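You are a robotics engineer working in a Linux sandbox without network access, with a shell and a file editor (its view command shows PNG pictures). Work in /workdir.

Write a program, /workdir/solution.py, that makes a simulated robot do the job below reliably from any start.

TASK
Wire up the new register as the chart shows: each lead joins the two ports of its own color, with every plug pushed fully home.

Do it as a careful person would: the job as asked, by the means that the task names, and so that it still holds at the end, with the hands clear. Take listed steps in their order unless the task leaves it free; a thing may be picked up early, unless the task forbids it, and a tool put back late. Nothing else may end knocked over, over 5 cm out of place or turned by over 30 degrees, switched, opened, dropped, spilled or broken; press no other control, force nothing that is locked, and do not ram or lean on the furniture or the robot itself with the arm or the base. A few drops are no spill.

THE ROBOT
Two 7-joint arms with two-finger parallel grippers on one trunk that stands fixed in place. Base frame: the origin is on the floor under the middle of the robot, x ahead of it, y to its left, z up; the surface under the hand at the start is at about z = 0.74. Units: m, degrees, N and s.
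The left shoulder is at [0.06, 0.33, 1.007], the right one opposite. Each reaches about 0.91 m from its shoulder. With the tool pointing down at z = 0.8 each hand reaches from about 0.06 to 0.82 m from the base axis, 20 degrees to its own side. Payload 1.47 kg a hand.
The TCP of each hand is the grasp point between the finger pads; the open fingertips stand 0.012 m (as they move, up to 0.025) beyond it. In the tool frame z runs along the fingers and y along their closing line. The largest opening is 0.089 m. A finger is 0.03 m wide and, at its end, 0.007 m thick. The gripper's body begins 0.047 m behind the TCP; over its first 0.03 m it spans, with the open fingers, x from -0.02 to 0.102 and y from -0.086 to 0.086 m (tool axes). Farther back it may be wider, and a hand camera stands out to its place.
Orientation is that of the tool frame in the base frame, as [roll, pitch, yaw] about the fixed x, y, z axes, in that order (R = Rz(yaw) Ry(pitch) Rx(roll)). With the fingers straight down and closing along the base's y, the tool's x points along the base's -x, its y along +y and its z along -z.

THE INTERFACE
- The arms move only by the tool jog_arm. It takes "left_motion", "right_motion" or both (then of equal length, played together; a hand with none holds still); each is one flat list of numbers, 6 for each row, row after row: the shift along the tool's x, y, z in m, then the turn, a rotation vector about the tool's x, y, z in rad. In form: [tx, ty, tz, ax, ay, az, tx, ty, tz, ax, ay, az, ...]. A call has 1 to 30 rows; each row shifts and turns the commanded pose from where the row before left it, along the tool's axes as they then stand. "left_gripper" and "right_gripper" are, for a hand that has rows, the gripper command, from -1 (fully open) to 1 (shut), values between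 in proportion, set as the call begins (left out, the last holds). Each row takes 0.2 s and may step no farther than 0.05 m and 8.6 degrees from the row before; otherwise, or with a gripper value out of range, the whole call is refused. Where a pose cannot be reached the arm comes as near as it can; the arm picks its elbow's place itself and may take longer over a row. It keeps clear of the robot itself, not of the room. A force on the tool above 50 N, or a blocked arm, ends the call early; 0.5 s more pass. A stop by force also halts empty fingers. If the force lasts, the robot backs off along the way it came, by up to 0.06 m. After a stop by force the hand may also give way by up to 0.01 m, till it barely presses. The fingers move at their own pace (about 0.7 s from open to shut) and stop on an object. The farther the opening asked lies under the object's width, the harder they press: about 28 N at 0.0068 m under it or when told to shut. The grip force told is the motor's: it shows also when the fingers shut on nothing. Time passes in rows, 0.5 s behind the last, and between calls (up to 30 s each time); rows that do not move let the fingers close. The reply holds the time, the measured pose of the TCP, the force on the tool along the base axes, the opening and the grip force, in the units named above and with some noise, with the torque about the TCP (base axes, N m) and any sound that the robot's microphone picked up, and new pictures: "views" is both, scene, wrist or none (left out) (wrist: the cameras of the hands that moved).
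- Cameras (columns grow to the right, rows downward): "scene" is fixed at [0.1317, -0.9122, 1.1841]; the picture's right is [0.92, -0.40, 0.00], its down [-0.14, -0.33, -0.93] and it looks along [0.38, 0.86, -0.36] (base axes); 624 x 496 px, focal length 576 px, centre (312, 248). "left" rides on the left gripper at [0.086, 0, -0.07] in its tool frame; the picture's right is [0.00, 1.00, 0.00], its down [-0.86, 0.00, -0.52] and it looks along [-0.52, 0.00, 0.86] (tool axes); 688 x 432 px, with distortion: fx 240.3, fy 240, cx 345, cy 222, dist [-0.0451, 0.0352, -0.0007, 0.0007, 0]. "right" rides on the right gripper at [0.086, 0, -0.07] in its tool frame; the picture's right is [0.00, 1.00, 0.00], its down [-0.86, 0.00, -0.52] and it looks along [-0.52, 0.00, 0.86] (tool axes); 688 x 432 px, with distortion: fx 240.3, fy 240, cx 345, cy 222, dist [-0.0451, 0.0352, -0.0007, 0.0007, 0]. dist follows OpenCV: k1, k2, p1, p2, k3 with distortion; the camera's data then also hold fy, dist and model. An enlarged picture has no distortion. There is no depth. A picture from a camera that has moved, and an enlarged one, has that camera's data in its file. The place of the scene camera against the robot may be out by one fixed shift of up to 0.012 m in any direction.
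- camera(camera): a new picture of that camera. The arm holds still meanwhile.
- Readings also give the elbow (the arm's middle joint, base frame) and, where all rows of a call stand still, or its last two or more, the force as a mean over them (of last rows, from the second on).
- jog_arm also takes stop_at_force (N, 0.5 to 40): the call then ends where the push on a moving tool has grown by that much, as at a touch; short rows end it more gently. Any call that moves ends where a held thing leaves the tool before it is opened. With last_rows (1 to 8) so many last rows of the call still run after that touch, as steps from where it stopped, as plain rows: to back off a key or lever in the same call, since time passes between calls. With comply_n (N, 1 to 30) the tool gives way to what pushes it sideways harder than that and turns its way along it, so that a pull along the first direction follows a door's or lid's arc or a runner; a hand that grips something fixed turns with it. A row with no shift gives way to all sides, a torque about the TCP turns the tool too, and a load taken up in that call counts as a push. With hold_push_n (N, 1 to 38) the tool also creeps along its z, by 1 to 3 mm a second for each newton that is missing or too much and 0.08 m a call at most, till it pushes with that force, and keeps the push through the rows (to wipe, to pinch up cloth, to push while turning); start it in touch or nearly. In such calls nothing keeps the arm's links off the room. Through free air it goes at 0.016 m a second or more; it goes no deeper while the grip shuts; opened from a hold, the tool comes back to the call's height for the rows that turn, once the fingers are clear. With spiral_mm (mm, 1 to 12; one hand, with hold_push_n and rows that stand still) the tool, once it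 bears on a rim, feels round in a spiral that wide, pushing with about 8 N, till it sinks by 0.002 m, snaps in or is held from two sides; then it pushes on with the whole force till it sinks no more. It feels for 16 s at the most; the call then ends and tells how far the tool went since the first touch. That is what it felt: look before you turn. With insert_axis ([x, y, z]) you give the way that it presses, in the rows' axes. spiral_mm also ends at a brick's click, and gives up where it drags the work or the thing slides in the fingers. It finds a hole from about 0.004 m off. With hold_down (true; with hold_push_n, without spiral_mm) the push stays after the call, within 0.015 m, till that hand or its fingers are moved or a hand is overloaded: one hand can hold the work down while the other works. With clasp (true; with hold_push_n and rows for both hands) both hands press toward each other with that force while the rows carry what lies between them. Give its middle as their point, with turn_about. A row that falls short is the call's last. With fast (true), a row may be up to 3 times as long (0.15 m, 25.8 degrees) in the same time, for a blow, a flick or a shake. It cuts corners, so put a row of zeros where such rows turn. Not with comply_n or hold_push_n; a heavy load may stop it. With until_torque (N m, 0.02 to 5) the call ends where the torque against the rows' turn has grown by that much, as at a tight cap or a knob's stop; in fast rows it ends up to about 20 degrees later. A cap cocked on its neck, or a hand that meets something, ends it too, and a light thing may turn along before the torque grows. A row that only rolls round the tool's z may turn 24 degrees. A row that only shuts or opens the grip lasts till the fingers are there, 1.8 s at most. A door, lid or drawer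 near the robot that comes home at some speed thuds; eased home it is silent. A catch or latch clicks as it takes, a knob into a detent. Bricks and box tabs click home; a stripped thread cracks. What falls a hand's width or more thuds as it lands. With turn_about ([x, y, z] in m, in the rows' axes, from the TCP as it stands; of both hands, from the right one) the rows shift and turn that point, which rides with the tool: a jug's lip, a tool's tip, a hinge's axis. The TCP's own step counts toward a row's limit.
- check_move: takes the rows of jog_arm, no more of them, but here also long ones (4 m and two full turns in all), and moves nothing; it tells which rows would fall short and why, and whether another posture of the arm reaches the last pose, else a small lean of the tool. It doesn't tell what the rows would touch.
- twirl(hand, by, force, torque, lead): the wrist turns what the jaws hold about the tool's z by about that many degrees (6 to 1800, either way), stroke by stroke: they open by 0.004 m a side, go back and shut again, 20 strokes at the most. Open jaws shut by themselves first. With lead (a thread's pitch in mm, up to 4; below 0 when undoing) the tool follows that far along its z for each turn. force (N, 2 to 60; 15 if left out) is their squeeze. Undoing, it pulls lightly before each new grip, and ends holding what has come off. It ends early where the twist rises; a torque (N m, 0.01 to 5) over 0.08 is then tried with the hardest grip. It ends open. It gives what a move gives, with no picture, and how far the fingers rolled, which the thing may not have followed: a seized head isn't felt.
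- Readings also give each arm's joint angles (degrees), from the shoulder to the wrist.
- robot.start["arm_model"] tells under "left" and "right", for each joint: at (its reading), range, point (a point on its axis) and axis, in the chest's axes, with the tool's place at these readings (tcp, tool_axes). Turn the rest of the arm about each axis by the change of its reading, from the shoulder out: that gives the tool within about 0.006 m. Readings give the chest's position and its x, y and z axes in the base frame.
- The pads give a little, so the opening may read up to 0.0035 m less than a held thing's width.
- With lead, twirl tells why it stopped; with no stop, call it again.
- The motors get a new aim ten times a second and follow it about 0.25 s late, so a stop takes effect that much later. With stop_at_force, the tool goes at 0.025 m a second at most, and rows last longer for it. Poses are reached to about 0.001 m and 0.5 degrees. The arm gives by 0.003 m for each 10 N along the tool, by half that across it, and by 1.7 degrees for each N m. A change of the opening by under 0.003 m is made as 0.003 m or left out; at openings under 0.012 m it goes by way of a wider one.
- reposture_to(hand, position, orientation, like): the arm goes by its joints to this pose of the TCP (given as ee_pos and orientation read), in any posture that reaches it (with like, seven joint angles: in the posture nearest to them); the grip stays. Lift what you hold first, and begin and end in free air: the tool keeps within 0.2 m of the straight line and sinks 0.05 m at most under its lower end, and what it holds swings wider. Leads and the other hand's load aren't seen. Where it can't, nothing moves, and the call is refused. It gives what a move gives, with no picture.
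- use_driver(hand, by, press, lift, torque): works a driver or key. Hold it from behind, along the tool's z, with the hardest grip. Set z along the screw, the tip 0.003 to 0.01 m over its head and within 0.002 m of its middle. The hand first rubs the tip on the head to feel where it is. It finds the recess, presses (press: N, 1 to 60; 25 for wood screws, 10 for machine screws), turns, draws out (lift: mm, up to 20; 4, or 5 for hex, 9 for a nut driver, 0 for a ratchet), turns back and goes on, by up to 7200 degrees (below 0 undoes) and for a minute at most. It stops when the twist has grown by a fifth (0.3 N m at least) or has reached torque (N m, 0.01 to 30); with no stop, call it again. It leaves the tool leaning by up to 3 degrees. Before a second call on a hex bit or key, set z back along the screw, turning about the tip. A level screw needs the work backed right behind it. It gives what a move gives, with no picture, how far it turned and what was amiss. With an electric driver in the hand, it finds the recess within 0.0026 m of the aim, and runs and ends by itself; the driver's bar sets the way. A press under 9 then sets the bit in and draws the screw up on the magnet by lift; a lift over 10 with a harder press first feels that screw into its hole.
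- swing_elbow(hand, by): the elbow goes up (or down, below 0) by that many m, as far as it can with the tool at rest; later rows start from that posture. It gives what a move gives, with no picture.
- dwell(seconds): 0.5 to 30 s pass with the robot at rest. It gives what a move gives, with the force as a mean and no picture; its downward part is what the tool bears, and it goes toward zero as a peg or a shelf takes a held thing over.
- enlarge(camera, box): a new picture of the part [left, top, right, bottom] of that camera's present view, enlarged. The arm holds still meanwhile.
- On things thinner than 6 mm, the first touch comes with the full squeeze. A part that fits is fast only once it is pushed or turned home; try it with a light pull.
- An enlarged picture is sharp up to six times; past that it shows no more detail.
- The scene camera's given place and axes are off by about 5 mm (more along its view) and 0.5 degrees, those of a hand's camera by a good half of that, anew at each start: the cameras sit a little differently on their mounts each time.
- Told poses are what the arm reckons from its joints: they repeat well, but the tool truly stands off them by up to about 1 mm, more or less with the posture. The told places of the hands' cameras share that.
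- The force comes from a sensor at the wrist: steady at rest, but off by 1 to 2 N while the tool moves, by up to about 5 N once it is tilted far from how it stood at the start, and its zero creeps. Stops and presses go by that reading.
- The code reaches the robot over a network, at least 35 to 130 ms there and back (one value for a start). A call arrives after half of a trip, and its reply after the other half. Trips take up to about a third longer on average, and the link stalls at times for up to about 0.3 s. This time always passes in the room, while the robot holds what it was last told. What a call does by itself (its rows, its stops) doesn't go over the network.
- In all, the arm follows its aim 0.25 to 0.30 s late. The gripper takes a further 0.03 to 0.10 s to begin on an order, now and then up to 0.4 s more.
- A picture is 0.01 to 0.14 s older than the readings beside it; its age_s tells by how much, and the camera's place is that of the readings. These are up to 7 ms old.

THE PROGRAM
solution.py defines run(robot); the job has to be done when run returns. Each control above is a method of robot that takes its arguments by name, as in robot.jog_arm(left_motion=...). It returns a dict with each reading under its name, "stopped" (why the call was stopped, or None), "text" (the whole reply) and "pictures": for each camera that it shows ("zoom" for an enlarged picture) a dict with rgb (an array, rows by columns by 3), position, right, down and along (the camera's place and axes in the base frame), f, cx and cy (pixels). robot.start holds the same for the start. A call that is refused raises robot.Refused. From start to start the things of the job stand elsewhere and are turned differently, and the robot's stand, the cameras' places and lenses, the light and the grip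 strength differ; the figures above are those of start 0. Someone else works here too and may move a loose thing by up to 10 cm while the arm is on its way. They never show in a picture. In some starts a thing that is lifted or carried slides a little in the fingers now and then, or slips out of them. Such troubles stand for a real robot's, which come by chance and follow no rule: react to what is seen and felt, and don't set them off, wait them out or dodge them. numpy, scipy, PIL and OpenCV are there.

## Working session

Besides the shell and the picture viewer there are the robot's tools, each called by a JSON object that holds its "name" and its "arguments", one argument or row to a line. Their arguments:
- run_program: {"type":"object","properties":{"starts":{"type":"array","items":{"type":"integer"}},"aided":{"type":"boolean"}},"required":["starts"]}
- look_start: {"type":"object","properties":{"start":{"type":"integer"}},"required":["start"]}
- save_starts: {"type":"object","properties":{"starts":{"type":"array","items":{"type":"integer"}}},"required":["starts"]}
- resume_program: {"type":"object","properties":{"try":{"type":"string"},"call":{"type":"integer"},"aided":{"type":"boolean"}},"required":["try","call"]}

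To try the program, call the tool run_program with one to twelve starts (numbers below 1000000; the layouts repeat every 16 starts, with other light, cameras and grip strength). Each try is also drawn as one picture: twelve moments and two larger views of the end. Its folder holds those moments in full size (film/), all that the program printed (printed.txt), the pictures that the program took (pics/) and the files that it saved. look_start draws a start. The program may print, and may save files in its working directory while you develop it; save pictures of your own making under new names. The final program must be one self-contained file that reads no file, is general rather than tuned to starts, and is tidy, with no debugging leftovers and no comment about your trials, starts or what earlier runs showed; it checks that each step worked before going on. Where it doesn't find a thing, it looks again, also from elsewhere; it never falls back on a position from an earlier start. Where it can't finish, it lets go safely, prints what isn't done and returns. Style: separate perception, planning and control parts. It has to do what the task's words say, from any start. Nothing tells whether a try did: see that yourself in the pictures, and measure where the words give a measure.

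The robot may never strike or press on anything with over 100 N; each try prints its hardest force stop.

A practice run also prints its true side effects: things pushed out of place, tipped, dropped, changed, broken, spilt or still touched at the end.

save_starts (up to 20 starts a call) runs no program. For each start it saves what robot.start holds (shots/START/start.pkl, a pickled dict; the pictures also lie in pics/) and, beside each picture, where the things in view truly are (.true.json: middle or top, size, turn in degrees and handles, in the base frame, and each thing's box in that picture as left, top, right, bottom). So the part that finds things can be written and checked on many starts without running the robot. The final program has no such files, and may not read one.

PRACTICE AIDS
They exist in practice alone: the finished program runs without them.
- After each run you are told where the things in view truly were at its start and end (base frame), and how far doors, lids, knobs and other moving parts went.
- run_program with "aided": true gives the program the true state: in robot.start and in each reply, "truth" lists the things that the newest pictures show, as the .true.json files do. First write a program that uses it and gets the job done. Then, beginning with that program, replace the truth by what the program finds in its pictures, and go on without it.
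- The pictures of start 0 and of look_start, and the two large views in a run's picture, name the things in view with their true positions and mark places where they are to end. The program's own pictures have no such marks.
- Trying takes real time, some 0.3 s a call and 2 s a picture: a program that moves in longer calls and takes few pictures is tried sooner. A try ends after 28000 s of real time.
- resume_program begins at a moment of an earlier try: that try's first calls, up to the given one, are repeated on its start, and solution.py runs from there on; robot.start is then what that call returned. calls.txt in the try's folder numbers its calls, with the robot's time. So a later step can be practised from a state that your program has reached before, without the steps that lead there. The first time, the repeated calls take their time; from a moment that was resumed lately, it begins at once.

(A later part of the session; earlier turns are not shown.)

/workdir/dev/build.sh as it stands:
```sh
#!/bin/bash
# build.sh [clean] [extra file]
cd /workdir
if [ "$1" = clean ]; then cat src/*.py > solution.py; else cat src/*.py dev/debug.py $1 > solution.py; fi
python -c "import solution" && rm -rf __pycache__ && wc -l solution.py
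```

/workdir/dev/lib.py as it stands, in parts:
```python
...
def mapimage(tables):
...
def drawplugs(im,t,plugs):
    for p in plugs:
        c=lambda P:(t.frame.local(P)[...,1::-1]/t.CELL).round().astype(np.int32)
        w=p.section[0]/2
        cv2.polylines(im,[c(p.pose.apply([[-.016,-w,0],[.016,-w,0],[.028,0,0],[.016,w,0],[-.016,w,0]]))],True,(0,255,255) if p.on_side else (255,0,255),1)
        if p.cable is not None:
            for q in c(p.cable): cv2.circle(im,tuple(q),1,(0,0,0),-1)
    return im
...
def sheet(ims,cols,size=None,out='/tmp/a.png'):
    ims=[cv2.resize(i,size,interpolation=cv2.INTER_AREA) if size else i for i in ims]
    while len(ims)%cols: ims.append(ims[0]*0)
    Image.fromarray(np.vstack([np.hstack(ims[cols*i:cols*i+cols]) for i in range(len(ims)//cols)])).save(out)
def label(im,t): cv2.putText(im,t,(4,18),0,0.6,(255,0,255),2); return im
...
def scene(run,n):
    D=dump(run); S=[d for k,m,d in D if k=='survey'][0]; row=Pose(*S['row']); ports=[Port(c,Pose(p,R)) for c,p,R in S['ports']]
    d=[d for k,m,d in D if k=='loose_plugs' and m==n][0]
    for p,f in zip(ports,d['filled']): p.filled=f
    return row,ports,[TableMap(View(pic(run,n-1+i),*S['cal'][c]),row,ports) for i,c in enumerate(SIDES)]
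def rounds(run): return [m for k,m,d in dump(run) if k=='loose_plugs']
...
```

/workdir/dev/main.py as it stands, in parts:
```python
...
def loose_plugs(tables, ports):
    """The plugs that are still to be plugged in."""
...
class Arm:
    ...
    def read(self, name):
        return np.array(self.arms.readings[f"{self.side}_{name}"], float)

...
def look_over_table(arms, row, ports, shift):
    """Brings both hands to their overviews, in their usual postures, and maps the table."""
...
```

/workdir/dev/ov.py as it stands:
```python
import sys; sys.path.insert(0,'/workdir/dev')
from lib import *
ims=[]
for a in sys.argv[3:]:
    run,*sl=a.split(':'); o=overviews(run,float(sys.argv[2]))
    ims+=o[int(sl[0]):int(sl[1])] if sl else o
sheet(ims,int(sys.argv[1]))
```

{"name": "run_program", "arguments": {
  "starts": [3,13,2,5],
  "aided": true
}}

```text
start 3: the program ran to its end; ended at 236 s after 114 calls; force stops 0; side effects: none; picture: runs/013_start3/film.png
truly, at the start (base frame, m): white lead middle [0.584, 0.041, 0.743]; white plug middle [0.507, -0.111, 0.746], turned 164.0 degrees; white plug middle [0.553, -0.065, 0.747], turned 150.0 degrees; blue lead middle [0.634, -0.375, 0.743]; blue plug middle [0.579, -0.218, 0.745], turned 20.0 degrees; blue plug middle [0.634, -0.256, 0.745], turned 20.0 degrees; red lead middle [0.41, 0.041, 0.742]; red plug middle [0.437, -0.125, 0.745], turned -165.0 degrees; red plug middle [0.461, -0.063, 0.745], turned -165.0 degrees; green lead middle [0.515, -0.47, 0.743]; green plug middle [0.51, -0.302, 0.745], turned -4.0 degrees; green plug middle [0.545, -0.358, 0.745], turned -4.0 degrees; orange lead middle [0.562, 0.092, 0.745]; orange plug middle [0.62, -0.065, 0.747], turned -150.0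 degrees; orange plug middle [0.632, -0.006, 0.747], turned -157.0 degrees; yellow lead middle [0.451, -0.43, 0.743]
truly, at the end (base frame, m): white lead middle [0.583, 0.042, 0.744]; white plug middle [0.507, -0.111, 0.746], turned 164.0 degrees; white plug middle [0.552, -0.065, 0.747], turned 153.0 degrees; blue lead middle [0.634, -0.375, 0.743]; blue plug middle [0.579, -0.218, 0.745], turned 20.0 degrees; blue plug middle [0.634, -0.256, 0.745], turned 20.0 degrees; red lead middle [0.526, 0.325, 0.747]; red plug middle [0.535, 0.161, 0.749], turned -171.0 degrees; red plug middle [0.482, 0.213, 0.749], turned -73.0 degrees; green lead middle [0.52, -0.495, 0.743]; green plug middle [0.508, -0.327, 0.745], turned -2.0 degrees; green plug middle [0.544, -0.382, 0.745], turned -2.0 degrees; orange lead middle [0.56, 0.1, 0.745]; orange plug middle [0.616, -0.062, 0.747], turned -149.0 degrees; orange plug middle [0.627, 0.005, 0.747], turned -157.0 degrees; yellow lead middle [0.523, -0.706, 0.748]
Not done: the red, green, blue, orange, yellow, white lead(s).
clock 235.5 calls 114

start 13: the program ran to its end; ended at 174 s after 94 calls; force stops 0; side effects: none; picture: runs/013_start13/film.png
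truly, at the start (base frame, m): white lead middle [0.395, 0.21, 0.743]; white plug middle [0.351, 0.047, 0.746], turned 171.0 degrees; white plug middle [0.398, 0.094, 0.746], turned 171.0 degrees; blue lead middle [0.41, -0.247, 0.744]; blue plug middle [0.477, -0.094, 0.746], turned -31.0 degrees; blue plug middle [0.489, -0.159, 0.746], turned -30.0 degrees; red lead middle [0.327, 0.306, 0.743]; red plug middle [0.31, 0.138, 0.745], turned 180.0 degrees; red plug middle [0.349, 0.192, 0.745], turned 180.0 degrees; green lead middle [0.426, -0.174, 0.743]; green plug middle [0.351, -0.024, 0.745], turned 21.0 degrees; green plug middle [0.407, -0.059, 0.745], turned 22.0 degrees; orange lead middle [0.437, 0.188, 0.743]; orange plug middle [0.429, 0.02, 0.747], turned -156.0 degrees; orange plug middle [0.443, 0.085, 0.747], turned -156.0 degrees; yellow lead middle [0.262, -0.241, 0.743]
truly, at the end (base frame, m): white lead middle [0.395, 0.21, 0.743]; white plug middle [0.351, 0.047, 0.746], turned 171.0 degrees; white plug middle [0.398, 0.094, 0.746], turned 171.0 degrees; blue lead middle [0.405, -0.244, 0.744]; blue plug middle [0.477, -0.094, 0.746], turned -31.0 degrees; blue plug middle [0.488, -0.159, 0.746], turned -34.0 degrees; red lead middle [0.374, 0.507, 0.747]; red plug middle [0.364, 0.345, 0.748], turned 178.0 degrees; red plug middle [0.374, 0.389, 0.745], turned 179.0 degrees; green lead middle [0.426, -0.174, 0.743]; green plug middle [0.351, -0.024, 0.745], turned 21.0 degrees; green plug middle [0.407, -0.059, 0.745], turned 22.0 degrees; orange lead middle [0.437, 0.188, 0.743]; orange plug middle [0.429, 0.02, 0.747], turned -156.0 degrees; orange plug middle [0.443, 0.085, 0.747], turned -156.0 degrees; yellow lead middle [0.414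, -0.554, 0.746]
Not done: the red, green, blue, orange, yellow, white lead(s).
clock 174.0 calls 94

start 2: the program ran to its end; ended at 275 s after 139 calls; force stops 0; side effects: none; picture: runs/013_start2/film.png
truly, at the start (base frame, m): white lead middle [0.498, 0.234, 0.743]; white plug middle [0.467, 0.062, 0.746], turned 175.0 degrees; white plug middle [0.509, 0.128, 0.746], turned 172.0 degrees; blue lead middle [0.547, -0.282, 0.743]; blue plug middle [0.545, -0.114, 0.745], turned -5.0 degrees; blue plug middle [0.579, -0.171, 0.745], turned -5.0 degrees; red lead middle [0.367, 0.131, 0.743]; red plug middle [0.387, -0.036, 0.745], turned -167.0 degrees; red plug middle [0.413, 0.025, 0.745], turned -167.0 degrees; green lead middle [0.455, -0.309, 0.743]; green plug middle [0.465, -0.14, 0.745], turned -9.0 degrees; green plug middle [0.495, -0.2, 0.745], turned -9.0 degrees; orange lead middle [0.549, 0.201, 0.744]; orange plug middle [0.537, 0.032, 0.747], turned -179.0 degrees; orange plug middle [0.575, 0.084, 0.747], turned -178.0 degrees; yellow lead middle [0.37, -0.316, 0.743]
truly, at the end (base frame, m): white lead middle [0.498, 0.234, 0.743]; white plug middle [0.467, 0.062, 0.746], turned 175.0 degrees; white plug middle [0.511, 0.127, 0.746], turned 169.0 degrees; blue lead middle [0.549, -0.283, 0.743]; blue plug middle [0.545, -0.114, 0.745], turned -5.0 degrees; blue plug middle [0.579, -0.171, 0.745], turned -5.0 degrees; red lead middle [0.501, 0.452, 0.755]; red plug middle [0.495, 0.302, 0.749], turned 4.0 degrees; red plug middle [0.466, 0.323, 0.749], turned 13.0 degrees; green lead middle [0.455, -0.308, 0.743]; green plug middle [0.467, -0.139, 0.745], turned -10.0 degrees; green plug middle [0.495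, -0.2, 0.745], turned -9.0 degrees; orange lead middle [0.549, 0.201, 0.743]; orange plug middle [0.537, 0.032, 0.747], turned -179.0 degrees; orange plug middle [0.575, 0.084, 0.747], turned -178.0 degrees; yellow lead middle [0.441, -0.619, 0.748]
Not done: the red, green, blue, orange, yellow, white lead(s).
clock 275.0 calls 139

start 5: the program ran to its end; ended at 314 s after 151 calls; force stops 0; side effects: none; picture: runs/013_start5/film.png
truly, at the start (base frame, m): white lead middle [0.455, 0.025, 0.743]; white plug middle [0.441, -0.137, 0.746], turned 171.0 degrees; white plug middle [0.488, -0.09, 0.746], turned 171.0 degrees; blue lead middle [0.519, -0.348, 0.743]; blue plug middle [0.5, -0.18, 0.745], turned 1.0 degrees; blue plug middle [0.54, -0.234, 0.745], turned 1.0 degrees; red lead middle [0.334, 0.128, 0.743]; red plug middle [0.352, -0.04, 0.745], turned -168.0 degrees; red plug middle [0.379, 0.021, 0.745], turned -168.0 degrees; green lead middle [0.425, -0.34, 0.743]; green plug middle [0.39, -0.175, 0.745], turned 6.0 degrees; green plug middle [0.434, -0.224, 0.745], turned 6.0 degrees; orange lead middle [0.553, 0.16, 0.743]; orange plug middle [0.501, 0.005, 0.747], turned 155.0 degrees; orange plug middle [0.559, 0.037, 0.747], turned 155.0 degrees; yellow lead middle [0.373, -0.362, 0.743]
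truly, at the end (base frame, m): white lead middle [0.455, 0.025, 0.743]; white plug middle [0.441, -0.137, 0.746], turned 171.0 degrees; white plug middle [0.488, -0.09, 0.746], turned 171.0 degrees; blue lead middle [0.519, -0.348, 0.743]; blue plug middle [0.5, -0.18, 0.745], turned 1.0 degrees; blue plug middle [0.54, -0.234, 0.745], turned 1.0 degrees; red lead middle [0.444, 0.426, 0.747]; red plug middle [0.402, 0.278, 0.749], turned -179.0 degrees; red plug middle [0.433, 0.3, 0.749], turned -157.0 degrees; green lead middle [0.426, -0.337, 0.743]; green plug middle [0.389, -0.172, 0.745], turned 6.0 degrees; green plug middle [0.434, -0.221, 0.745], turned 7.0 degrees; orange lead middle [0.553, 0.16, 0.743]; orange plug middle [0.501, 0.005, 0.747], turned 155.0 degrees; orange plug middle [0.559, 0.037, 0.747], turned 155.0 degrees; yellow lead middle [0.401, -0.688, 0.74]
Not done: the red, green, blue, orange, yellow, white lead(s).
clock 313.3 calls 151
```

```bash
cd /workdir && for r in 3 13 2 5; do echo == $r; grep -E "NOTE|stopped" runs/013_start$r/log.txt | cut -c1-90; done; python dev/ov.py 4 0.37 013_start3 013_start13 013_start2 013_start5
```

```text
== 3
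NOTE variant red long 8 line bend 36 79 left red[460.0, -63.0]h-76 CABLE[373.0, 106.0] t0 
   #14 t20.1 jog1 L [372.6, 106.1, 764.8] [-180.0, -0.2, -73.1] F[-0.3, -0.2, 0.9] w17.5 {
NOTE held width 0.0023
NOTE end width 0.0023
NOTE variant yellow long 5 line bend 35 79 right yellow[468.0, -317.0]h91SIDE CABLE[434.0,
   #29 t52.0 jog1 R [434.2, -514.2, 765.0] [-179.8, 0.0, -77.5] F[-0.1, 0.1, 0.5] w17.9 {'
NOTE held width 0.003
NOTE end width 0.003
NOTE variant red both 6 taut bend 37 79 left red[530.0, 184.0]h-89 CABLE[532.0, 391.0] t0 
NOTE held width 0.0068
NOTE end width 0.0065
NOTE variant yellow both 6 line bend 35 79 right yellow[504.0, -597.0]h98 CABLE[523.0, -79
NOTE held width 0.0076
NOTE end width 0.0072
NOTE variant red short 5 taut bend 34 43 left red[548.0, 153.0]h-87 CABLE[530.0, 411.0] t0
   #76 t160.4 jog1 L [530.5, 411.5, 768.2] [179.9, -0.1, 90.0] F[0.1, -0.3, 1.0] w16.7 {'s
NOTE held width 0.003
NOTE end width 0.003
NOTE no bend
NOTE variant red long 5 line bend 34 44 left red[486.0, 181.0]h-116SIDE CABLE[626.0, 395.0
   #95 t201.2 jog1 L [632.0, 382.8, 768.5] [-179.9, 0.1, 26.2] F[-0.2, -0.2, 0.9] w17.5 {'
NOTE held width 0.0027
NOTE end width 0.0027
NOTE no bend
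NOTE no bend
NOTE no bend
== 13
NOTE variant red long 5 line bend 36 79 left red[348.0, 191.0]h-91 CABLE[309.0, 396.0] t0 
   #14 t20.5 jog1 L [309.0, 396.1, 765.4] [179.8, 0.2, 82.6] F[0.5, 0.1, 0.9] w19.6 {'stop
NOTE held width 0.0033
NOTE end width 0.0033
NOTE variant yellow long 5 taut bend 35 79 None
NOTE variant red both 6 line bend 36 79 left red[370.0, 398.0]h-97 CABLE[375.0, 595.0] t0 
NOTE held width 0.0073
NOTE end width 0.0073
NOTE variant yellow long 8 line bend 36 79 None
NOTE no bend
NOTE variant yellow both 6 taut bend 35 79 right yellow[311.0, -135.0]h76SIDE CABLE[243.0,
NOTE held width 0.0048
NOTE end width 0.0033
NOTE no bend
NOTE variant yellow short 5 taut bend 22 47 right yellow[399.0, -319.0]h76SIDE CABLE[382.0
   #76 t137.4 jog1 R [385.2, -442.2, 769.2] [179.9, -0.1, -93.6] F[-0.5, 0.3, 2.0] w16.5 {
NOTE held width 0.0033
NOTE end width 0.0033
NOTE no bend
NOTE no bend
== 2
NOTE variant red short 5 line bend 36 79 left red[413.0, 24.0]h-80 CABLE[366.0, 230.0] t0 
   #14 t20.2 jog1 L [365.9, 229.4, 765.3] [180.0, -0.3, -57.4] F[-0.2, -0.7, 1.2] w21.6 {'
NOTE held width 0.0036
NOTE end width 0.0032
NOTE variant yellow both 6 taut bend 35 79 right yellow[432.0, -218.0]h68SIDE CABLE[343.0,
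NOTE held width 0.0036
NOTE end width 0.0036
NOTE variant red long 5 taut bend 43 79 left red[510.0, 292.0]h-82 CABLE[470.0, 543.0] t0 
   #45 t85.9 jog1 L [471.8, 543.4, 765.7] [-179.9, 0.0, -86.2] F[0.1, -0.4, 0.6] w18.8 {'s
NOTE held width 0.0036
NOTE end width 0.0032
NOTE variant yellow short 5 taut bend 43 79 right yellow[484.0, -390.0]h84 CABLE[471.0, -6
   #60 t116.7 jog1 R [471.9, -649.1, 766.8] [-180.0, 0.1, 73.7] F[0.0, -0.3, 0.0] w16.8 {'
NOTE held width 0.0032
NOTE end width 0.0032
NOTE variant red long 8 line bend 44 79 left red[445.0, 293.0]h-97 CABLE[460.0, 533.0] t0 
   #76 t148.9 jog1 L [462.2, 532.8, 765.6] [179.5, -0.1, 87.7] F[0.0, -0.4, 0.1] w19.6 {'s
NOTE held width 0.0028
NOTE end width 0.0028
NOTE no bend
NOTE variant red both 6 taut bend 45 79 left red[463.0, 294.0]h-88 CABLE[477.0, 557.0] t0 
NOTE held width 0.0028
NOTE end width 0.0028
NOTE variant yellow both 6 line bend 33 79 right yellow[508.0, -444.0]h83 CABLE[511.0, -63
   #109 t214.5 jog1 R [511.5, -633.6, 764.7] [-179.8, -0.2, -70.2] F[0.4, -0.1, 0.3] w34.8
NOTE held width 0.0064
NOTE end width 0.0064
NOTE no bend
NOTE variant yellow short 5 line bend 36 45 right yellow[492.0, -387.0]h90 CABLE[481.0, -5
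   #128 t250.2 jog1 R [480.4, -598.1, 765.4] [-180.0, -0.3, -104.6] F[0.2, -0.3, 0.1] w18.
NOTE held width 0.0048
NOTE end width 0.004
== 5
NOTE variant red long 5 line bend 37 79 left red[380.0, 22.0]h-80 CABLE[298.0, 208.0] t0 c
   #14 t21.0 jog1 L [297.5, 206.0, 765.1] [-179.9, -0.3, -81.5] F[-0.2, 0.1, 0.8] w18.5 {'
NOTE held width 0.0035
NOTE end width 0.0035
NOTE variant yellow long 5 taut bend 36 79 right yellow[379.0, -244.0]h100 CABLE[367.0, -4
   #29 t53.3 jog1 R [367.7, -444.4, 765.4] [-179.9, 0.0, -69.9] F[0.0, -0.2, 0.3] w16.8 {'
NOTE held width 0.0035
NOTE end width 0.0032
NOTE variant red both 6 line bend 44 79 left red[387.0, 250.0]h-94 CABLE[430.0, 499.0] t0 
NOTE held width 0.0077
NOTE end width 0.0077
NOTE variant yellow long 8 line bend 35 79 right yellow[412.0, -491.0]h97 CABLE[409.0, -67
   #60 t120.3 jog1 R [407.1, -679.6, 765.3] [180.0, -0.1, -69.0] F[-0.3, 0.0, 0.5] w19.9 {
NOTE held width 0.0035
NOTE end width 0.0035
NOTE variant red short 5 line bend 36 45 left red[427.0, 246.0]h-92 CABLE[426.0, 457.0] t0
   #76 t151.6 jog1 L [423.4, 451.8, 767.4] [-179.9, 0.2, 98.3] F[-0.3, -0.2, 0.4] w16.8 {'
NOTE held width 0.0046
NOTE end width 0.0024
NOTE variant yellow both 6 taut bend 42 79 right yellow[379.0, -449.0]h103SIDE CABLE[434.0
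NOTE held width 0.0066
NOTE end width 0.0066
NOTE variant red long 5 taut bend 32 46 left red[353.0, 314.0]h-80 CABLE[434.0, 518.0] t0 
   #107 t219.6 jog1 L [432.3, 511.0, 765.2] [180.0, 0.0, -11.7] F[-0.1, -0.3, 0.7] w19.6 {
NOTE held width 0.0028
NOTE end width 0.0028
NOTE variant yellow short 5 taut bend 32 43 right yellow[462.0, -463.0]h109 CABLE[433.0, -
   #122 t252.1 jog1 R [430.6, -697.9, 765.4] [-180.0, 0.0, -91.8] F[-0.2, 0.5, 0.6] w18.5 
NOTE held width 0.0059
NOTE end width 0.0056
NOTE variant red long 8 line bend 33 46 left red[401.0, 321.0]h-75 CABLE[486.0, 527.0] t0 
   #138 t287.2 jog1 L [480.6, 520.0, 768.1] [179.9, -0.1, -5.5] F[-0.9, -0.5, 1.6] w17.5 {
NOTE held width 0.0032
NOTE end width 0.0032
NOTE no bend
```

View /tmp/a.png

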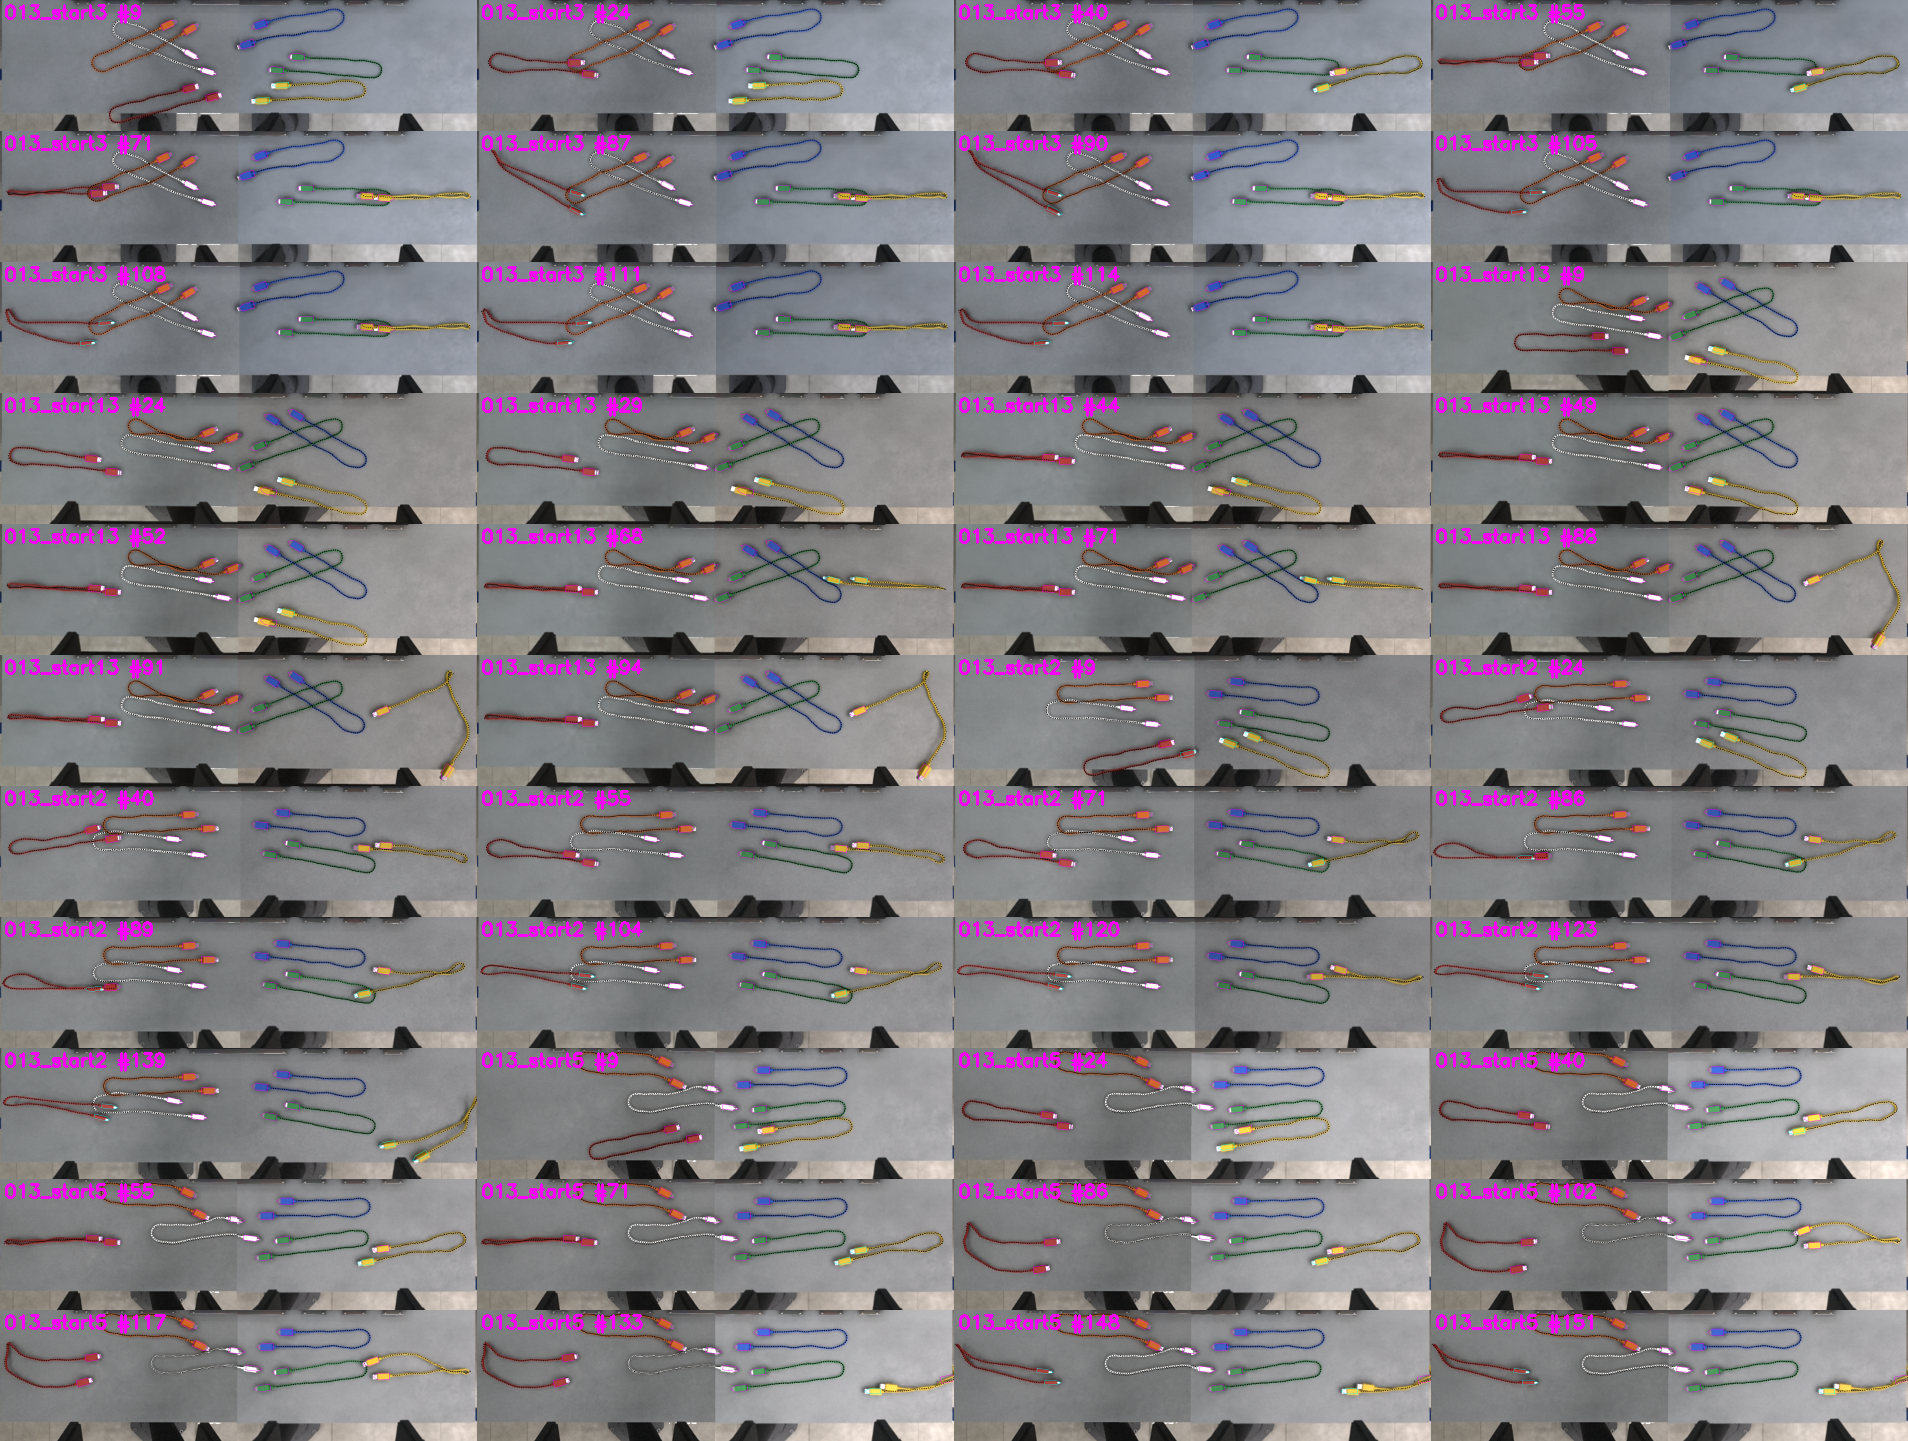

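```bash
cd /workdir && cat > /tmp/e3.py <<'EOF'

def wire_up(arms, row, ports):
    loose_plugs(look_over_table(arms, row, ports, (0, 0)), ports)
EOF
dev/build.sh /tmp/e3.py
```

```text
1749 solution.py
```

{"name": "run_program", "arguments": {
  "starts": [4,6,7,8,9,10,11,12,14,15],
  "aided": true
}}

```text
start 4: the program ran to its end; ended at 15 s after 11 calls; force stops 0; side effects: none; picture: runs/014_start4/film.png
truly, at the start (base frame, m): white lead middle [0.348, 0.159, 0.753]; white plug middle [0.43, 0.02, 0.746], turned -85.0 degrees; white plug middle [0.429, 0.075, 0.746], turned 102.0 degrees; blue lead middle [0.458, -0.337, 0.743]; blue plug middle [0.496, -0.173, 0.745], turned -18.0 degrees; blue plug middle [0.515, -0.236, 0.745], turned -20.0 degrees; red lead middle [0.269, 0.195, 0.724]; red plug middle [0.346, 0.033, 0.745], turned -155.0 degrees; red plug middle [0.334, 0.138, 0.746], turned -162.0 degrees; green lead middle [0.401, -0.342, 0.743]; green plug middle [0.372, -0.176, 0.745], turned 4.0 degrees; green plug middle [0.415, -0.227, 0.745], turned 3.0 degrees; orange lead middle [0.48, 0.094, 0.743]; orange plug middle [0.501, -0.076, 0.747], turned -167.0 degrees; orange plug middle [0.527, -0.014, 0.747], turned -167.0 degrees; yellow lead middle [0.282, -0.411, 0.736]
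truly, at the end (base frame, m): white lead middle [0.348, 0.159, 0.753]; white plug middle [0.43, 0.02, 0.746], turned -85.0 degrees; white plug middle [0.429, 0.075, 0.746], turned 102.0 degrees; blue lead middle [0.458, -0.337, 0.743]; blue plug middle [0.496, -0.173, 0.745], turned -18.0 degrees; blue plug middle [0.515, -0.236, 0.745], turned -20.0 degrees; red lead middle [0.269, 0.195, 0.724]; red plug middle [0.346, 0.033, 0.745], turned -155.0 degrees; red plug middle [0.334, 0.138, 0.746], turned -162.0 degrees; green lead middle [0.401, -0.342, 0.743]; green plug middle [0.372, -0.176, 0.745], turned 4.0 degrees; green plug middle [0.415, -0.227, 0.745], turned 3.0 degrees; orange lead middle [0.48, 0.094, 0.743]; orange plug middle [0.501, -0.076, 0.747], turned -167.0 degrees; orange plug middle [0.527, -0.014, 0.747], turned -167.0 degrees; yellow lead middle [0.282, -0.411, 0.736]
Not done: the red, green, blue, orange, yellow, white lead(s).
clock 14.8 calls 11

start 6: the program ran to its end; ended at 11 s after 9 calls; force stops 0; side effects: none; picture: runs/014_start6/film.png
truly, at the start (base frame, m): white lead middle [0.48, 0.267, 0.743]; white plug middle [0.531, 0.106, 0.746], turned -156.0 degrees; white plug middle [0.546, 0.171, 0.746], turned -156.0 degrees; blue lead middle [0.628, -0.274, 0.743]; blue plug middle [0.593, -0.112, 0.745], turned 12.0 degrees; blue plug middle [0.643, -0.156, 0.745], turned 12.0 degrees; red lead middle [0.407, 0.231, 0.742]; red plug middle [0.456, 0.069, 0.745], turned -157.0 degrees; red plug middle [0.471, 0.134, 0.745], turned -157.0 degrees; green lead middle [0.459, -0.334, 0.743]; green plug middle [0.518, -0.176, 0.745], turned -26.0 degrees; green plug middle [0.529, -0.242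, 0.745], turned -26.0 degrees; orange lead middle [0.611, 0.144, 0.743]; orange plug middle [0.561, -0.019, 0.747], turned 169.0 degrees; orange plug middle [0.61, 0.026, 0.747], turned 169.0 degrees; yellow lead middle [0.406, -0.257, 0.742]
truly, at the end (base frame, m): white lead middle [0.48, 0.267, 0.743]; white plug middle [0.531, 0.106, 0.746], turned -156.0 degrees; white plug middle [0.546, 0.171, 0.746], turned -156.0 degrees; blue lead middle [0.628, -0.274, 0.743]; blue plug middle [0.593, -0.112, 0.745], turned 12.0 degrees; blue plug middle [0.643, -0.156, 0.745], turned 12.0 degrees; red lead middle [0.407, 0.231, 0.742]; red plug middle [0.456, 0.069, 0.745], turned -157.0 degrees; red plug middle [0.471, 0.134, 0.745], turned -157.0 degrees; green lead middle [0.459, -0.334, 0.743]; green plug middle [0.518, -0.176, 0.745], turned -26.0 degrees; green plug middle [0.529, -0.242, 0.745], turned -26.0 degrees; orange lead middle [0.611, 0.144, 0.743]; orange plug middle [0.561, -0.019, 0.747], turned 169.0 degrees; orange plug middle [0.61, 0.026, 0.747], turned 169.0 degrees; yellow lead middle [0.406, -0.257, 0.742]
Not done: the red, green, blue, orange, yellow, white lead(s).
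clock 10.9 calls 9

start 7: the program ran to its end; ended at 11 s after 9 calls; force stops 0; side effects: none; picture: runs/014_start7/film.png
truly, at the start (base frame, m): white lead middle [0.355, 0.015, 0.743]; white plug middle [0.375, -0.151, 0.746], turned -170.0 degrees; white plug middle [0.401, -0.094, 0.746], turned -166.0 degrees; blue lead middle [0.549, -0.261, 0.743]; blue plug middle [0.463, -0.123, 0.745], turned 36.0 degrees; blue plug middle [0.527, -0.144, 0.745], turned 36.0 degrees; red lead middle [0.285, 0.119, 0.736]; red plug middle [0.336, -0.04, 0.745], turned -158.0 degrees; red plug middle [0.352, 0.024, 0.746], turned -155.0 degrees; green lead middle [0.47, -0.387, 0.743]; green plug middle [0.39, -0.239, 0.745], turned 23.0 degrees; green plug middle [0.447, -0.274, 0.745], turned 23.0 degrees; orange lead middle [0.542, 0.1, 0.743]; orange plug middle [0.513, -0.068, 0.747], turned 176.0 degrees; orange plug middle [0.556, -0.017, 0.747], turned 176.0 degrees; yellow lead middle [0.365, -0.457, 0.743]
truly, at the end (base frame, m): white lead middle [0.355, 0.015, 0.743]; white plug middle [0.375, -0.151, 0.746], turned -170.0 degrees; white plug middle [0.401, -0.094, 0.746], turned -166.0 degrees; blue lead middle [0.549, -0.261, 0.743]; blue plug middle [0.463, -0.123, 0.745], turned 36.0 degrees; blue plug middle [0.527, -0.144, 0.745], turned 36.0 degrees; red lead middle [0.285, 0.119, 0.736]; red plug middle [0.336, -0.04, 0.745], turned -158.0 degrees; red plug middle [0.352, 0.024, 0.746], turned -155.0 degrees; green lead middle [0.47, -0.387, 0.743]; green plug middle [0.39, -0.239, 0.745], turned 23.0 degrees; green plug middle [0.447, -0.274, 0.745], turned 23.0 degrees; orange lead middle [0.542, 0.1,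 0.743]; orange plug middle [0.513, -0.068, 0.747], turned 176.0 degrees; orange plug middle [0.556, -0.017, 0.747], turned 176.0 degrees; yellow lead middle [0.365, -0.457, 0.743]
Not done: the red, green, blue, orange, yellow, white lead(s).
clock 10.9 calls 9

start 8: the program ran to its end; ended at 13 s after 11 calls; force stops 0; side effects: none; picture: runs/014_start8/film.png
truly, at the start (base frame, m): white lead middle [0.457, 0.093, 0.743]; white plug middle [0.389, -0.061, 0.746], turned 162.0 degrees; white plug middle [0.442, -0.022, 0.746], turned 162.0 degrees; blue lead middle [0.504, -0.37, 0.743]; blue plug middle [0.486, -0.203, 0.745], turned 0.0 degrees; blue plug middle [0.525, -0.257, 0.745], turned 0.0 degrees; red lead middle [0.345, 0.127, 0.743]; red plug middle [0.343, -0.042, 0.745], turned -175.0 degrees; red plug middle [0.377, 0.015, 0.745], turned -175.0 degrees; green lead middle [0.478, -0.247, 0.743]; green plug middle [0.488, -0.081, 0.745], turned -4.0 degrees; green plug middle [0.524, -0.138, 0.745], turned -4.0 degrees; orange lead middle [0.54, 0.17, 0.743]; orange plug middle [0.502, 0.003, 0.747], turned 173.0 degrees; orange plug middle [0.547, 0.052, 0.747], turned 173.0 degrees; yellow lead middle [0.326, -0.334, 0.743]
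truly, at the end (base frame, m): white lead middle [0.457, 0.093, 0.743]; white plug middle [0.389, -0.061, 0.746], turned 162.0 degrees; white plug middle [0.442, -0.022, 0.746], turned 162.0 degrees; blue lead middle [0.504, -0.37, 0.743]; blue plug middle [0.486, -0.203, 0.745], turned 0.0 degrees; blue plug middle [0.525, -0.257, 0.745], turned 0.0 degrees; red lead middle [0.345, 0.127, 0.743]; red plug middle [0.343, -0.042, 0.745], turned -175.0 degrees; red plug middle [0.377, 0.015, 0.745], turned -175.0 degrees; green lead middle [0.478, -0.247, 0.743]; green plug middle [0.488, -0.081, 0.745], turned -4.0 degrees; green plug middle [0.524, -0.138, 0.745], turned -4.0 degrees; orange lead middle [0.54, 0.17, 0.743]; orange plug middle [0.502, 0.003, 0.747], turned 173.0 degrees; orange plug middle [0.547, 0.052, 0.747], turned 173.0 degrees; yellow lead middle [0.326, -0.334, 0.743]
Not done: the red, green, blue, orange, yellow, white lead(s).
clock 12.5 calls 11

start 9: the program ran to its end; ended at 11 s after 9 calls; force stops 0; side effects: none; picture: runs/014_start9/film.png
truly, at the start (base frame, m): white lead middle [0.448, 0.19, 0.744]; white plug middle [0.433, 0.023, 0.746], turned -175.0 degrees; white plug middle [0.472, 0.077, 0.747], turned 178.0 degrees; blue lead middle [0.478, -0.266, 0.743]; blue plug middle [0.486, -0.097, 0.745], turned -23.0 degrees; blue plug middle [0.501, -0.162, 0.745], turned -23.0 degrees; red lead middle [0.358, 0.135, 0.743]; red plug middle [0.341, -0.033, 0.745], turned 180.0 degrees; red plug middle [0.38, 0.021, 0.745], turned 180.0 degrees; green lead middle [0.433, -0.304, 0.743]; green plug middle [0.414, -0.136, 0.745], turned 1.0 degrees; green plug middle [0.454, -0.19, 0.745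], turned 1.0 degrees; orange lead middle [0.488, 0.155, 0.743]; orange plug middle [0.531, -0.008, 0.747], turned -161.0 degrees; orange plug middle [0.548, 0.051, 0.747], turned -159.0 degrees; yellow lead middle [0.323, -0.327, 0.743]
truly, at the end (base frame, m): white lead middle [0.448, 0.19, 0.744]; white plug middle [0.433, 0.023, 0.746], turned -175.0 degrees; white plug middle [0.472, 0.077, 0.747], turned 178.0 degrees; blue lead middle [0.478, -0.266, 0.743]; blue plug middle [0.486, -0.097, 0.745], turned -23.0 degrees; blue plug middle [0.501, -0.162, 0.745], turned -23.0 degrees; red lead middle [0.358, 0.135, 0.743]; red plug middle [0.341, -0.033, 0.745], turned 180.0 degrees; red plug middle [0.38, 0.021, 0.745], turned 180.0 degrees; green lead middle [0.433, -0.304, 0.743]; green plug middle [0.414, -0.136, 0.745], turned 1.0 degrees; green plug middle [0.454, -0.19, 0.745], turned 1.0 degrees; orange lead middle [0.488, 0.155, 0.743]; orange plug middle [0.531, -0.008, 0.747], turned -161.0 degrees; orange plug middle [0.548, 0.051, 0.747], turned -159.0 degrees; yellow lead middle [0.323, -0.327, 0.743]
Not done: the red, green, blue, orange, yellow, white lead(s).
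clock 10.5 calls 9

start 10: the program ran to its end; ended at 12 s after 9 calls; force stops 0; side effects: none; picture: runs/014_start10/film.png
truly, at the start (base frame, m): white lead middle [0.411, 0.015, 0.745]; white plug middle [0.473, -0.134, 0.746], turned -161.0 degrees; white plug middle [0.478, -0.085, 0.746], turned -152.0 degrees; blue lead middle [0.568, -0.502, 0.743]; blue plug middle [0.557, -0.334, 0.745], turned -2.0 degrees; blue plug middle [0.594, -0.389, 0.745], turned -2.0 degrees; red lead middle [0.379, -0.012, 0.744]; red plug middle [0.368, -0.181, 0.745], turned -178.0 degrees; red plug middle [0.404, -0.125, 0.745], turned -176.0 degrees; green lead middle [0.475, -0.419, 0.743]; green plug middle [0.465, -0.251, 0.745], turned 2.0 degrees; green plug middle [0.498, -0.305, 0.745], turned -7.0 degrees; orange lead middle [0.574, 0.108, 0.743]; orange plug middle [0.576, -0.063, 0.747], turned -173.0 degrees; orange plug middle [0.608, -0.004, 0.747], turned -173.0 degrees; yellow lead middle [0.375, -0.435, 0.743]
truly, at the end (base frame, m): white lead middle [0.411, 0.015, 0.745]; white plug middle [0.473, -0.134, 0.746], turned -161.0 degrees; white plug middle [0.478, -0.085, 0.746], turned -152.0 degrees; blue lead middle [0.568, -0.502, 0.743]; blue plug middle [0.557, -0.334, 0.745], turned -2.0 degrees; blue plug middle [0.594, -0.389, 0.745], turned -2.0 degrees; red lead middle [0.379, -0.012, 0.744]; red plug middle [0.368, -0.181, 0.745], turned -178.0 degrees; red plug middle [0.404, -0.125, 0.745], turned -176.0 degrees; green lead middle [0.475, -0.419, 0.743]; green plug middle [0.465, -0.251, 0.745], turned 2.0 degrees; green plug middle [0.498, -0.305, 0.745], turned -7.0 degrees; orange lead middle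 [0.574, 0.108, 0.743]; orange plug middle [0.576, -0.063, 0.747], turned -173.0 degrees; orange plug middle [0.608, -0.004, 0.747], turned -173.0 degrees; yellow lead middle [0.375, -0.435, 0.743]
Not done: the red, green, blue, orange, yellow, white lead(s).
clock 11.2 calls 9

start 11: the program ran to its end; ended at 11 s after 9 calls; force stops 0; side effects: none; picture: runs/014_start11/film.png
truly, at the start (base frame, m): white lead middle [0.375, 0.254, 0.743]; white plug middle [0.372, 0.085, 0.746], turned -175.0 degrees; white plug middle [0.406, 0.142, 0.746], turned -175.0 degrees; blue lead middle [0.479, -0.366, 0.743]; blue plug middle [0.458, -0.201, 0.745], turned 1.0 degrees; blue plug middle [0.498, -0.251, 0.745], turned 1.0 degrees; red lead middle [0.312, 0.075, 0.743]; red plug middle [0.283, -0.091, 0.745], turned 176.0 degrees; red plug middle [0.326, -0.04, 0.745], turned 176.0 degrees; green lead middle [0.455, -0.233, 0.743]; green plug middle [0.436, -0.065, 0.745], turned 1.0 degrees; green plug middle [0.476, -0.119, 0.745], turned 1.0 degrees; orange lead middle [0.468, 0.204, 0.743]; orange plug middle [0.456, 0.033, 0.747], turned -178.0 degrees; orange plug middle [0.493, 0.088, 0.747], turned -178.0 degrees; yellow lead middle [0.313, -0.335, 0.743]
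truly, at the end (base frame, m): white lead middle [0.375, 0.254, 0.743]; white plug middle [0.372, 0.085, 0.746], turned -175.0 degrees; white plug middle [0.406, 0.142, 0.746], turned -175.0 degrees; blue lead middle [0.479, -0.366, 0.743]; blue plug middle [0.458, -0.201, 0.745], turned 1.0 degrees; blue plug middle [0.498, -0.251, 0.745], turned 1.0 degrees; red lead middle [0.312, 0.075, 0.743]; red plug middle [0.283, -0.091, 0.745], turned 176.0 degrees; red plug middle [0.326, -0.04, 0.745], turned 176.0 degrees; green lead middle [0.455, -0.233, 0.743]; green plug middle [0.436, -0.065, 0.745], turned 1.0 degrees; green plug middle [0.476, -0.119, 0.745], turned 1.0 degrees; orange lead middle [0.468, 0.204, 0.743]; orange plug middle [0.456, 0.033, 0.747], turned -178.0 degrees; orange plug middle [0.493, 0.088, 0.747], turned -178.0 degrees; yellow lead middle [0.313, -0.335, 0.743]
Not done: the red, green, blue, orange, yellow, white lead(s).
clock 10.8 calls 9

start 12: the program ran to its end; ended at 12 s after 9 calls; force stops 0; side effects: none; picture: runs/014_start12/film.png
truly, at the start (base frame, m): white lead middle [0.35, 0.121, 0.743]; white plug middle [0.34, -0.048, 0.746], turned -177.0 degrees; white plug middle [0.376, 0.008, 0.746], turned -177.0 degrees; blue lead middle [0.412, -0.325, 0.744]; blue plug middle [0.454, -0.159, 0.745], turned -24.0 degrees; blue plug middle [0.47, -0.231, 0.745], turned -8.0 degrees; red lead middle [0.291, 0.16, 0.743]; red plug middle [0.275, -0.008, 0.745], turned -179.0 degrees; red plug middle [0.314, 0.046, 0.745], turned -179.0 degrees; green lead middle [0.386, -0.34, 0.744]; green plug middle [0.367, -0.172, 0.745], turned -2.0 degrees; green plug middle [0.404, -0.227, 0.746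], turned -2.0 degrees; orange lead middle [0.494, 0.134, 0.743]; orange plug middle [0.446, -0.027, 0.747], turned 163.0 degrees; orange plug middle [0.499, 0.014, 0.747], turned 163.0 degrees; yellow lead middle [0.254, -0.307, 0.742]
truly, at the end (base frame, m): white lead middle [0.35, 0.121, 0.743]; white plug middle [0.34, -0.048, 0.746], turned -177.0 degrees; white plug middle [0.376, 0.008, 0.746], turned -177.0 degrees; blue lead middle [0.412, -0.325, 0.744]; blue plug middle [0.454, -0.159, 0.745], turned -24.0 degrees; blue plug middle [0.47, -0.231, 0.745], turned -8.0 degrees; red lead middle [0.291, 0.16, 0.743]; red plug middle [0.275, -0.008, 0.745], turned -179.0 degrees; red plug middle [0.314, 0.046, 0.745], turned -179.0 degrees; green lead middle [0.386, -0.34, 0.744]; green plug middle [0.367, -0.172, 0.745], turned -2.0 degrees; green plug middle [0.404, -0.227, 0.746], turned -2.0 degrees; orange lead middle [0.494, 0.134, 0.743]; orange plug middle [0.446, -0.027, 0.747], turned 163.0 degrees; orange plug middle [0.499, 0.014, 0.747], turned 163.0 degrees; yellow lead middle [0.254, -0.307, 0.742]
Not done: the red, green, blue, orange, yellow, white lead(s).
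clock 11.1 calls 9

start 14: the program ran to its end; ended at 18 s after 15 calls; force stops 0; side effects: none; picture: runs/014_start14/film.png
truly, at the start (base frame, m): white lead middle [0.388, 0.17, 0.743]; white plug middle [0.423, 0.005, 0.746], turned -162.0 degrees; white plug middle [0.443, 0.069, 0.746], turned -162.0 degrees; blue lead middle [0.46, -0.339, 0.743]; blue plug middle [0.511, -0.178, 0.745], turned -24.0 degrees; blue plug middle [0.525, -0.243, 0.745], turned -24.0 degrees; red lead middle [0.303, 0.182, 0.742]; red plug middle [0.346, 0.018, 0.745], turned -159.0 degrees; red plug middle [0.363, 0.083, 0.745], turned -159.0 degrees; green lead middle [0.354, -0.29, 0.743]; green plug middle [0.407, -0.132, 0.745], turned -21.0 degrees; green plug middle [0.423, -0.193, 0.745], turned -24.0 degrees; orange lead middle [0.51, 0.091, 0.743]; orange plug middle [0.479, -0.077, 0.747], turned 175.0 degrees; orange plug middle [0.522, -0.026, 0.747], turned 175.0 degrees; yellow lead middle [0.342, -0.374, 0.744]
truly, at the end (base frame, m): white lead middle [0.388, 0.17, 0.743]; white plug middle [0.423, 0.005, 0.746], turned -162.0 degrees; white plug middle [0.443, 0.069, 0.746], turned -162.0 degrees; blue lead middle [0.46, -0.339, 0.743]; blue plug middle [0.511, -0.178, 0.745], turned -24.0 degrees; blue plug middle [0.525, -0.243, 0.745], turned -24.0 degrees; red lead middle [0.303, 0.182, 0.742]; red plug middle [0.346, 0.018, 0.745], turned -159.0 degrees; red plug middle [0.363, 0.083, 0.745], turned -159.0 degrees; green lead middle [0.354, -0.29, 0.743]; green plug middle [0.407, -0.132, 0.745], turned -21.0 degrees; green plug middle [0.423, -0.193, 0.745], turned -24.0 degrees; orange lead middle [0.51,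 0.091, 0.743]; orange plug middle [0.479, -0.077, 0.747], turned 175.0 degrees; orange plug middle [0.522, -0.026, 0.747], turned 175.0 degrees; yellow lead middle [0.342, -0.374, 0.744]
Not done: the red, green, blue, orange, yellow, white lead(s).
clock 17.9 calls 15

start 15: the program ran to its end; ended at 20 s after 15 calls; force stops 0; side effects: none; picture: runs/014_start15/film.png
truly, at the start (base frame, m): white lead middle [0.419, 0.14, 0.743]; white plug middle [0.442, -0.027, 0.746], turned -166.0 degrees; white plug middle [0.467, 0.035, 0.746], turned -166.0 degrees; blue lead middle [0.519, -0.421, 0.743]; blue plug middle [0.504, -0.253, 0.745], turned -1.0 degrees; blue plug middle [0.542, -0.308, 0.745], turned -1.0 degrees; red lead middle [0.346, 0.054, 0.743]; red plug middle [0.332, -0.114, 0.745], turned -179.0 degrees; red plug middle [0.37, -0.059, 0.745], turned -179.0 degrees; green lead middle [0.415, -0.338, 0.743]; green plug middle [0.398, -0.17, 0.745], turned -12.0 degrees; green plug middle [0.425, -0.23, 0.745], turned -12.0 degrees; orange lead middle [0.534, 0.018, 0.743]; orange plug middle [0.525, -0.152, 0.747], turned -177.0 degrees; orange plug middle [0.562, -0.096, 0.747], turned -177.0 degrees; yellow lead middle [0.371, -0.399, 0.743]
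truly, at the end (base frame, m): white lead middle [0.419, 0.14, 0.743]; white plug middle [0.442, -0.027, 0.746], turned -166.0 degrees; white plug middle [0.467, 0.035, 0.746], turned -166.0 degrees; blue lead middle [0.519, -0.421, 0.743]; blue plug middle [0.504, -0.253, 0.745], turned -1.0 degrees; blue plug middle [0.542, -0.308, 0.745], turned -1.0 degrees; red lead middle [0.346, 0.054, 0.743]; red plug middle [0.332, -0.114, 0.745], turned -179.0 degrees; red plug middle [0.37, -0.059, 0.745], turned -179.0 degrees; green lead middle [0.415, -0.338, 0.743]; green plug middle [0.398, -0.17, 0.745], turned -12.0 degrees; green plug middle [0.425, -0.23, 0.745], turned -12.0 degrees; orange lead middle [0.534, 0.018, 0.743]; orange plug middle [0.525, -0.152, 0.747], turned -177.0 degrees; orange plug middle [0.562, -0.096, 0.747], turned -177.0 degrees; yellow lead middle [0.371, -0.399, 0.743]
Not done: the red, green, blue, orange, yellow, white lead(s).
clock 19.4 calls 15
```

```bash
cd /workdir && cat > /tmp/firsts.txt <<'EOF'
012_start0 012_start1 013_start2 012_start3 014_start4 013_start5 014_start6 014_start7 014_start8 014_start9 014_start10 014_start11 014_start12 012_start13 014_start14 014_start15
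EOF
cat > /tmp/f.py <<'EOF'
import sys; sys.path.insert(0,'/workdir/dev')
from lib import *
ims=[]
for run in open('/tmp/firsts.txt').read().split():
    row,ports,T=scene(run,rounds(run)[0])
    pl_=loose_plugs(T,ports)
    im=np.ascontiguousarray(drawplugs(mapimage(T),T[0],pl_)[::-1,::-1])[:,170:-170]
    ims.append(label(cv2.resize(im,None,fx=0.66,fy=0.66,interpolation=cv2.INTER_AREA),f'{run} {row.p[:2].round(2)}'))
sheet(ims,3)
EOF
python /tmp/f.py
```

```text
(no output)
```

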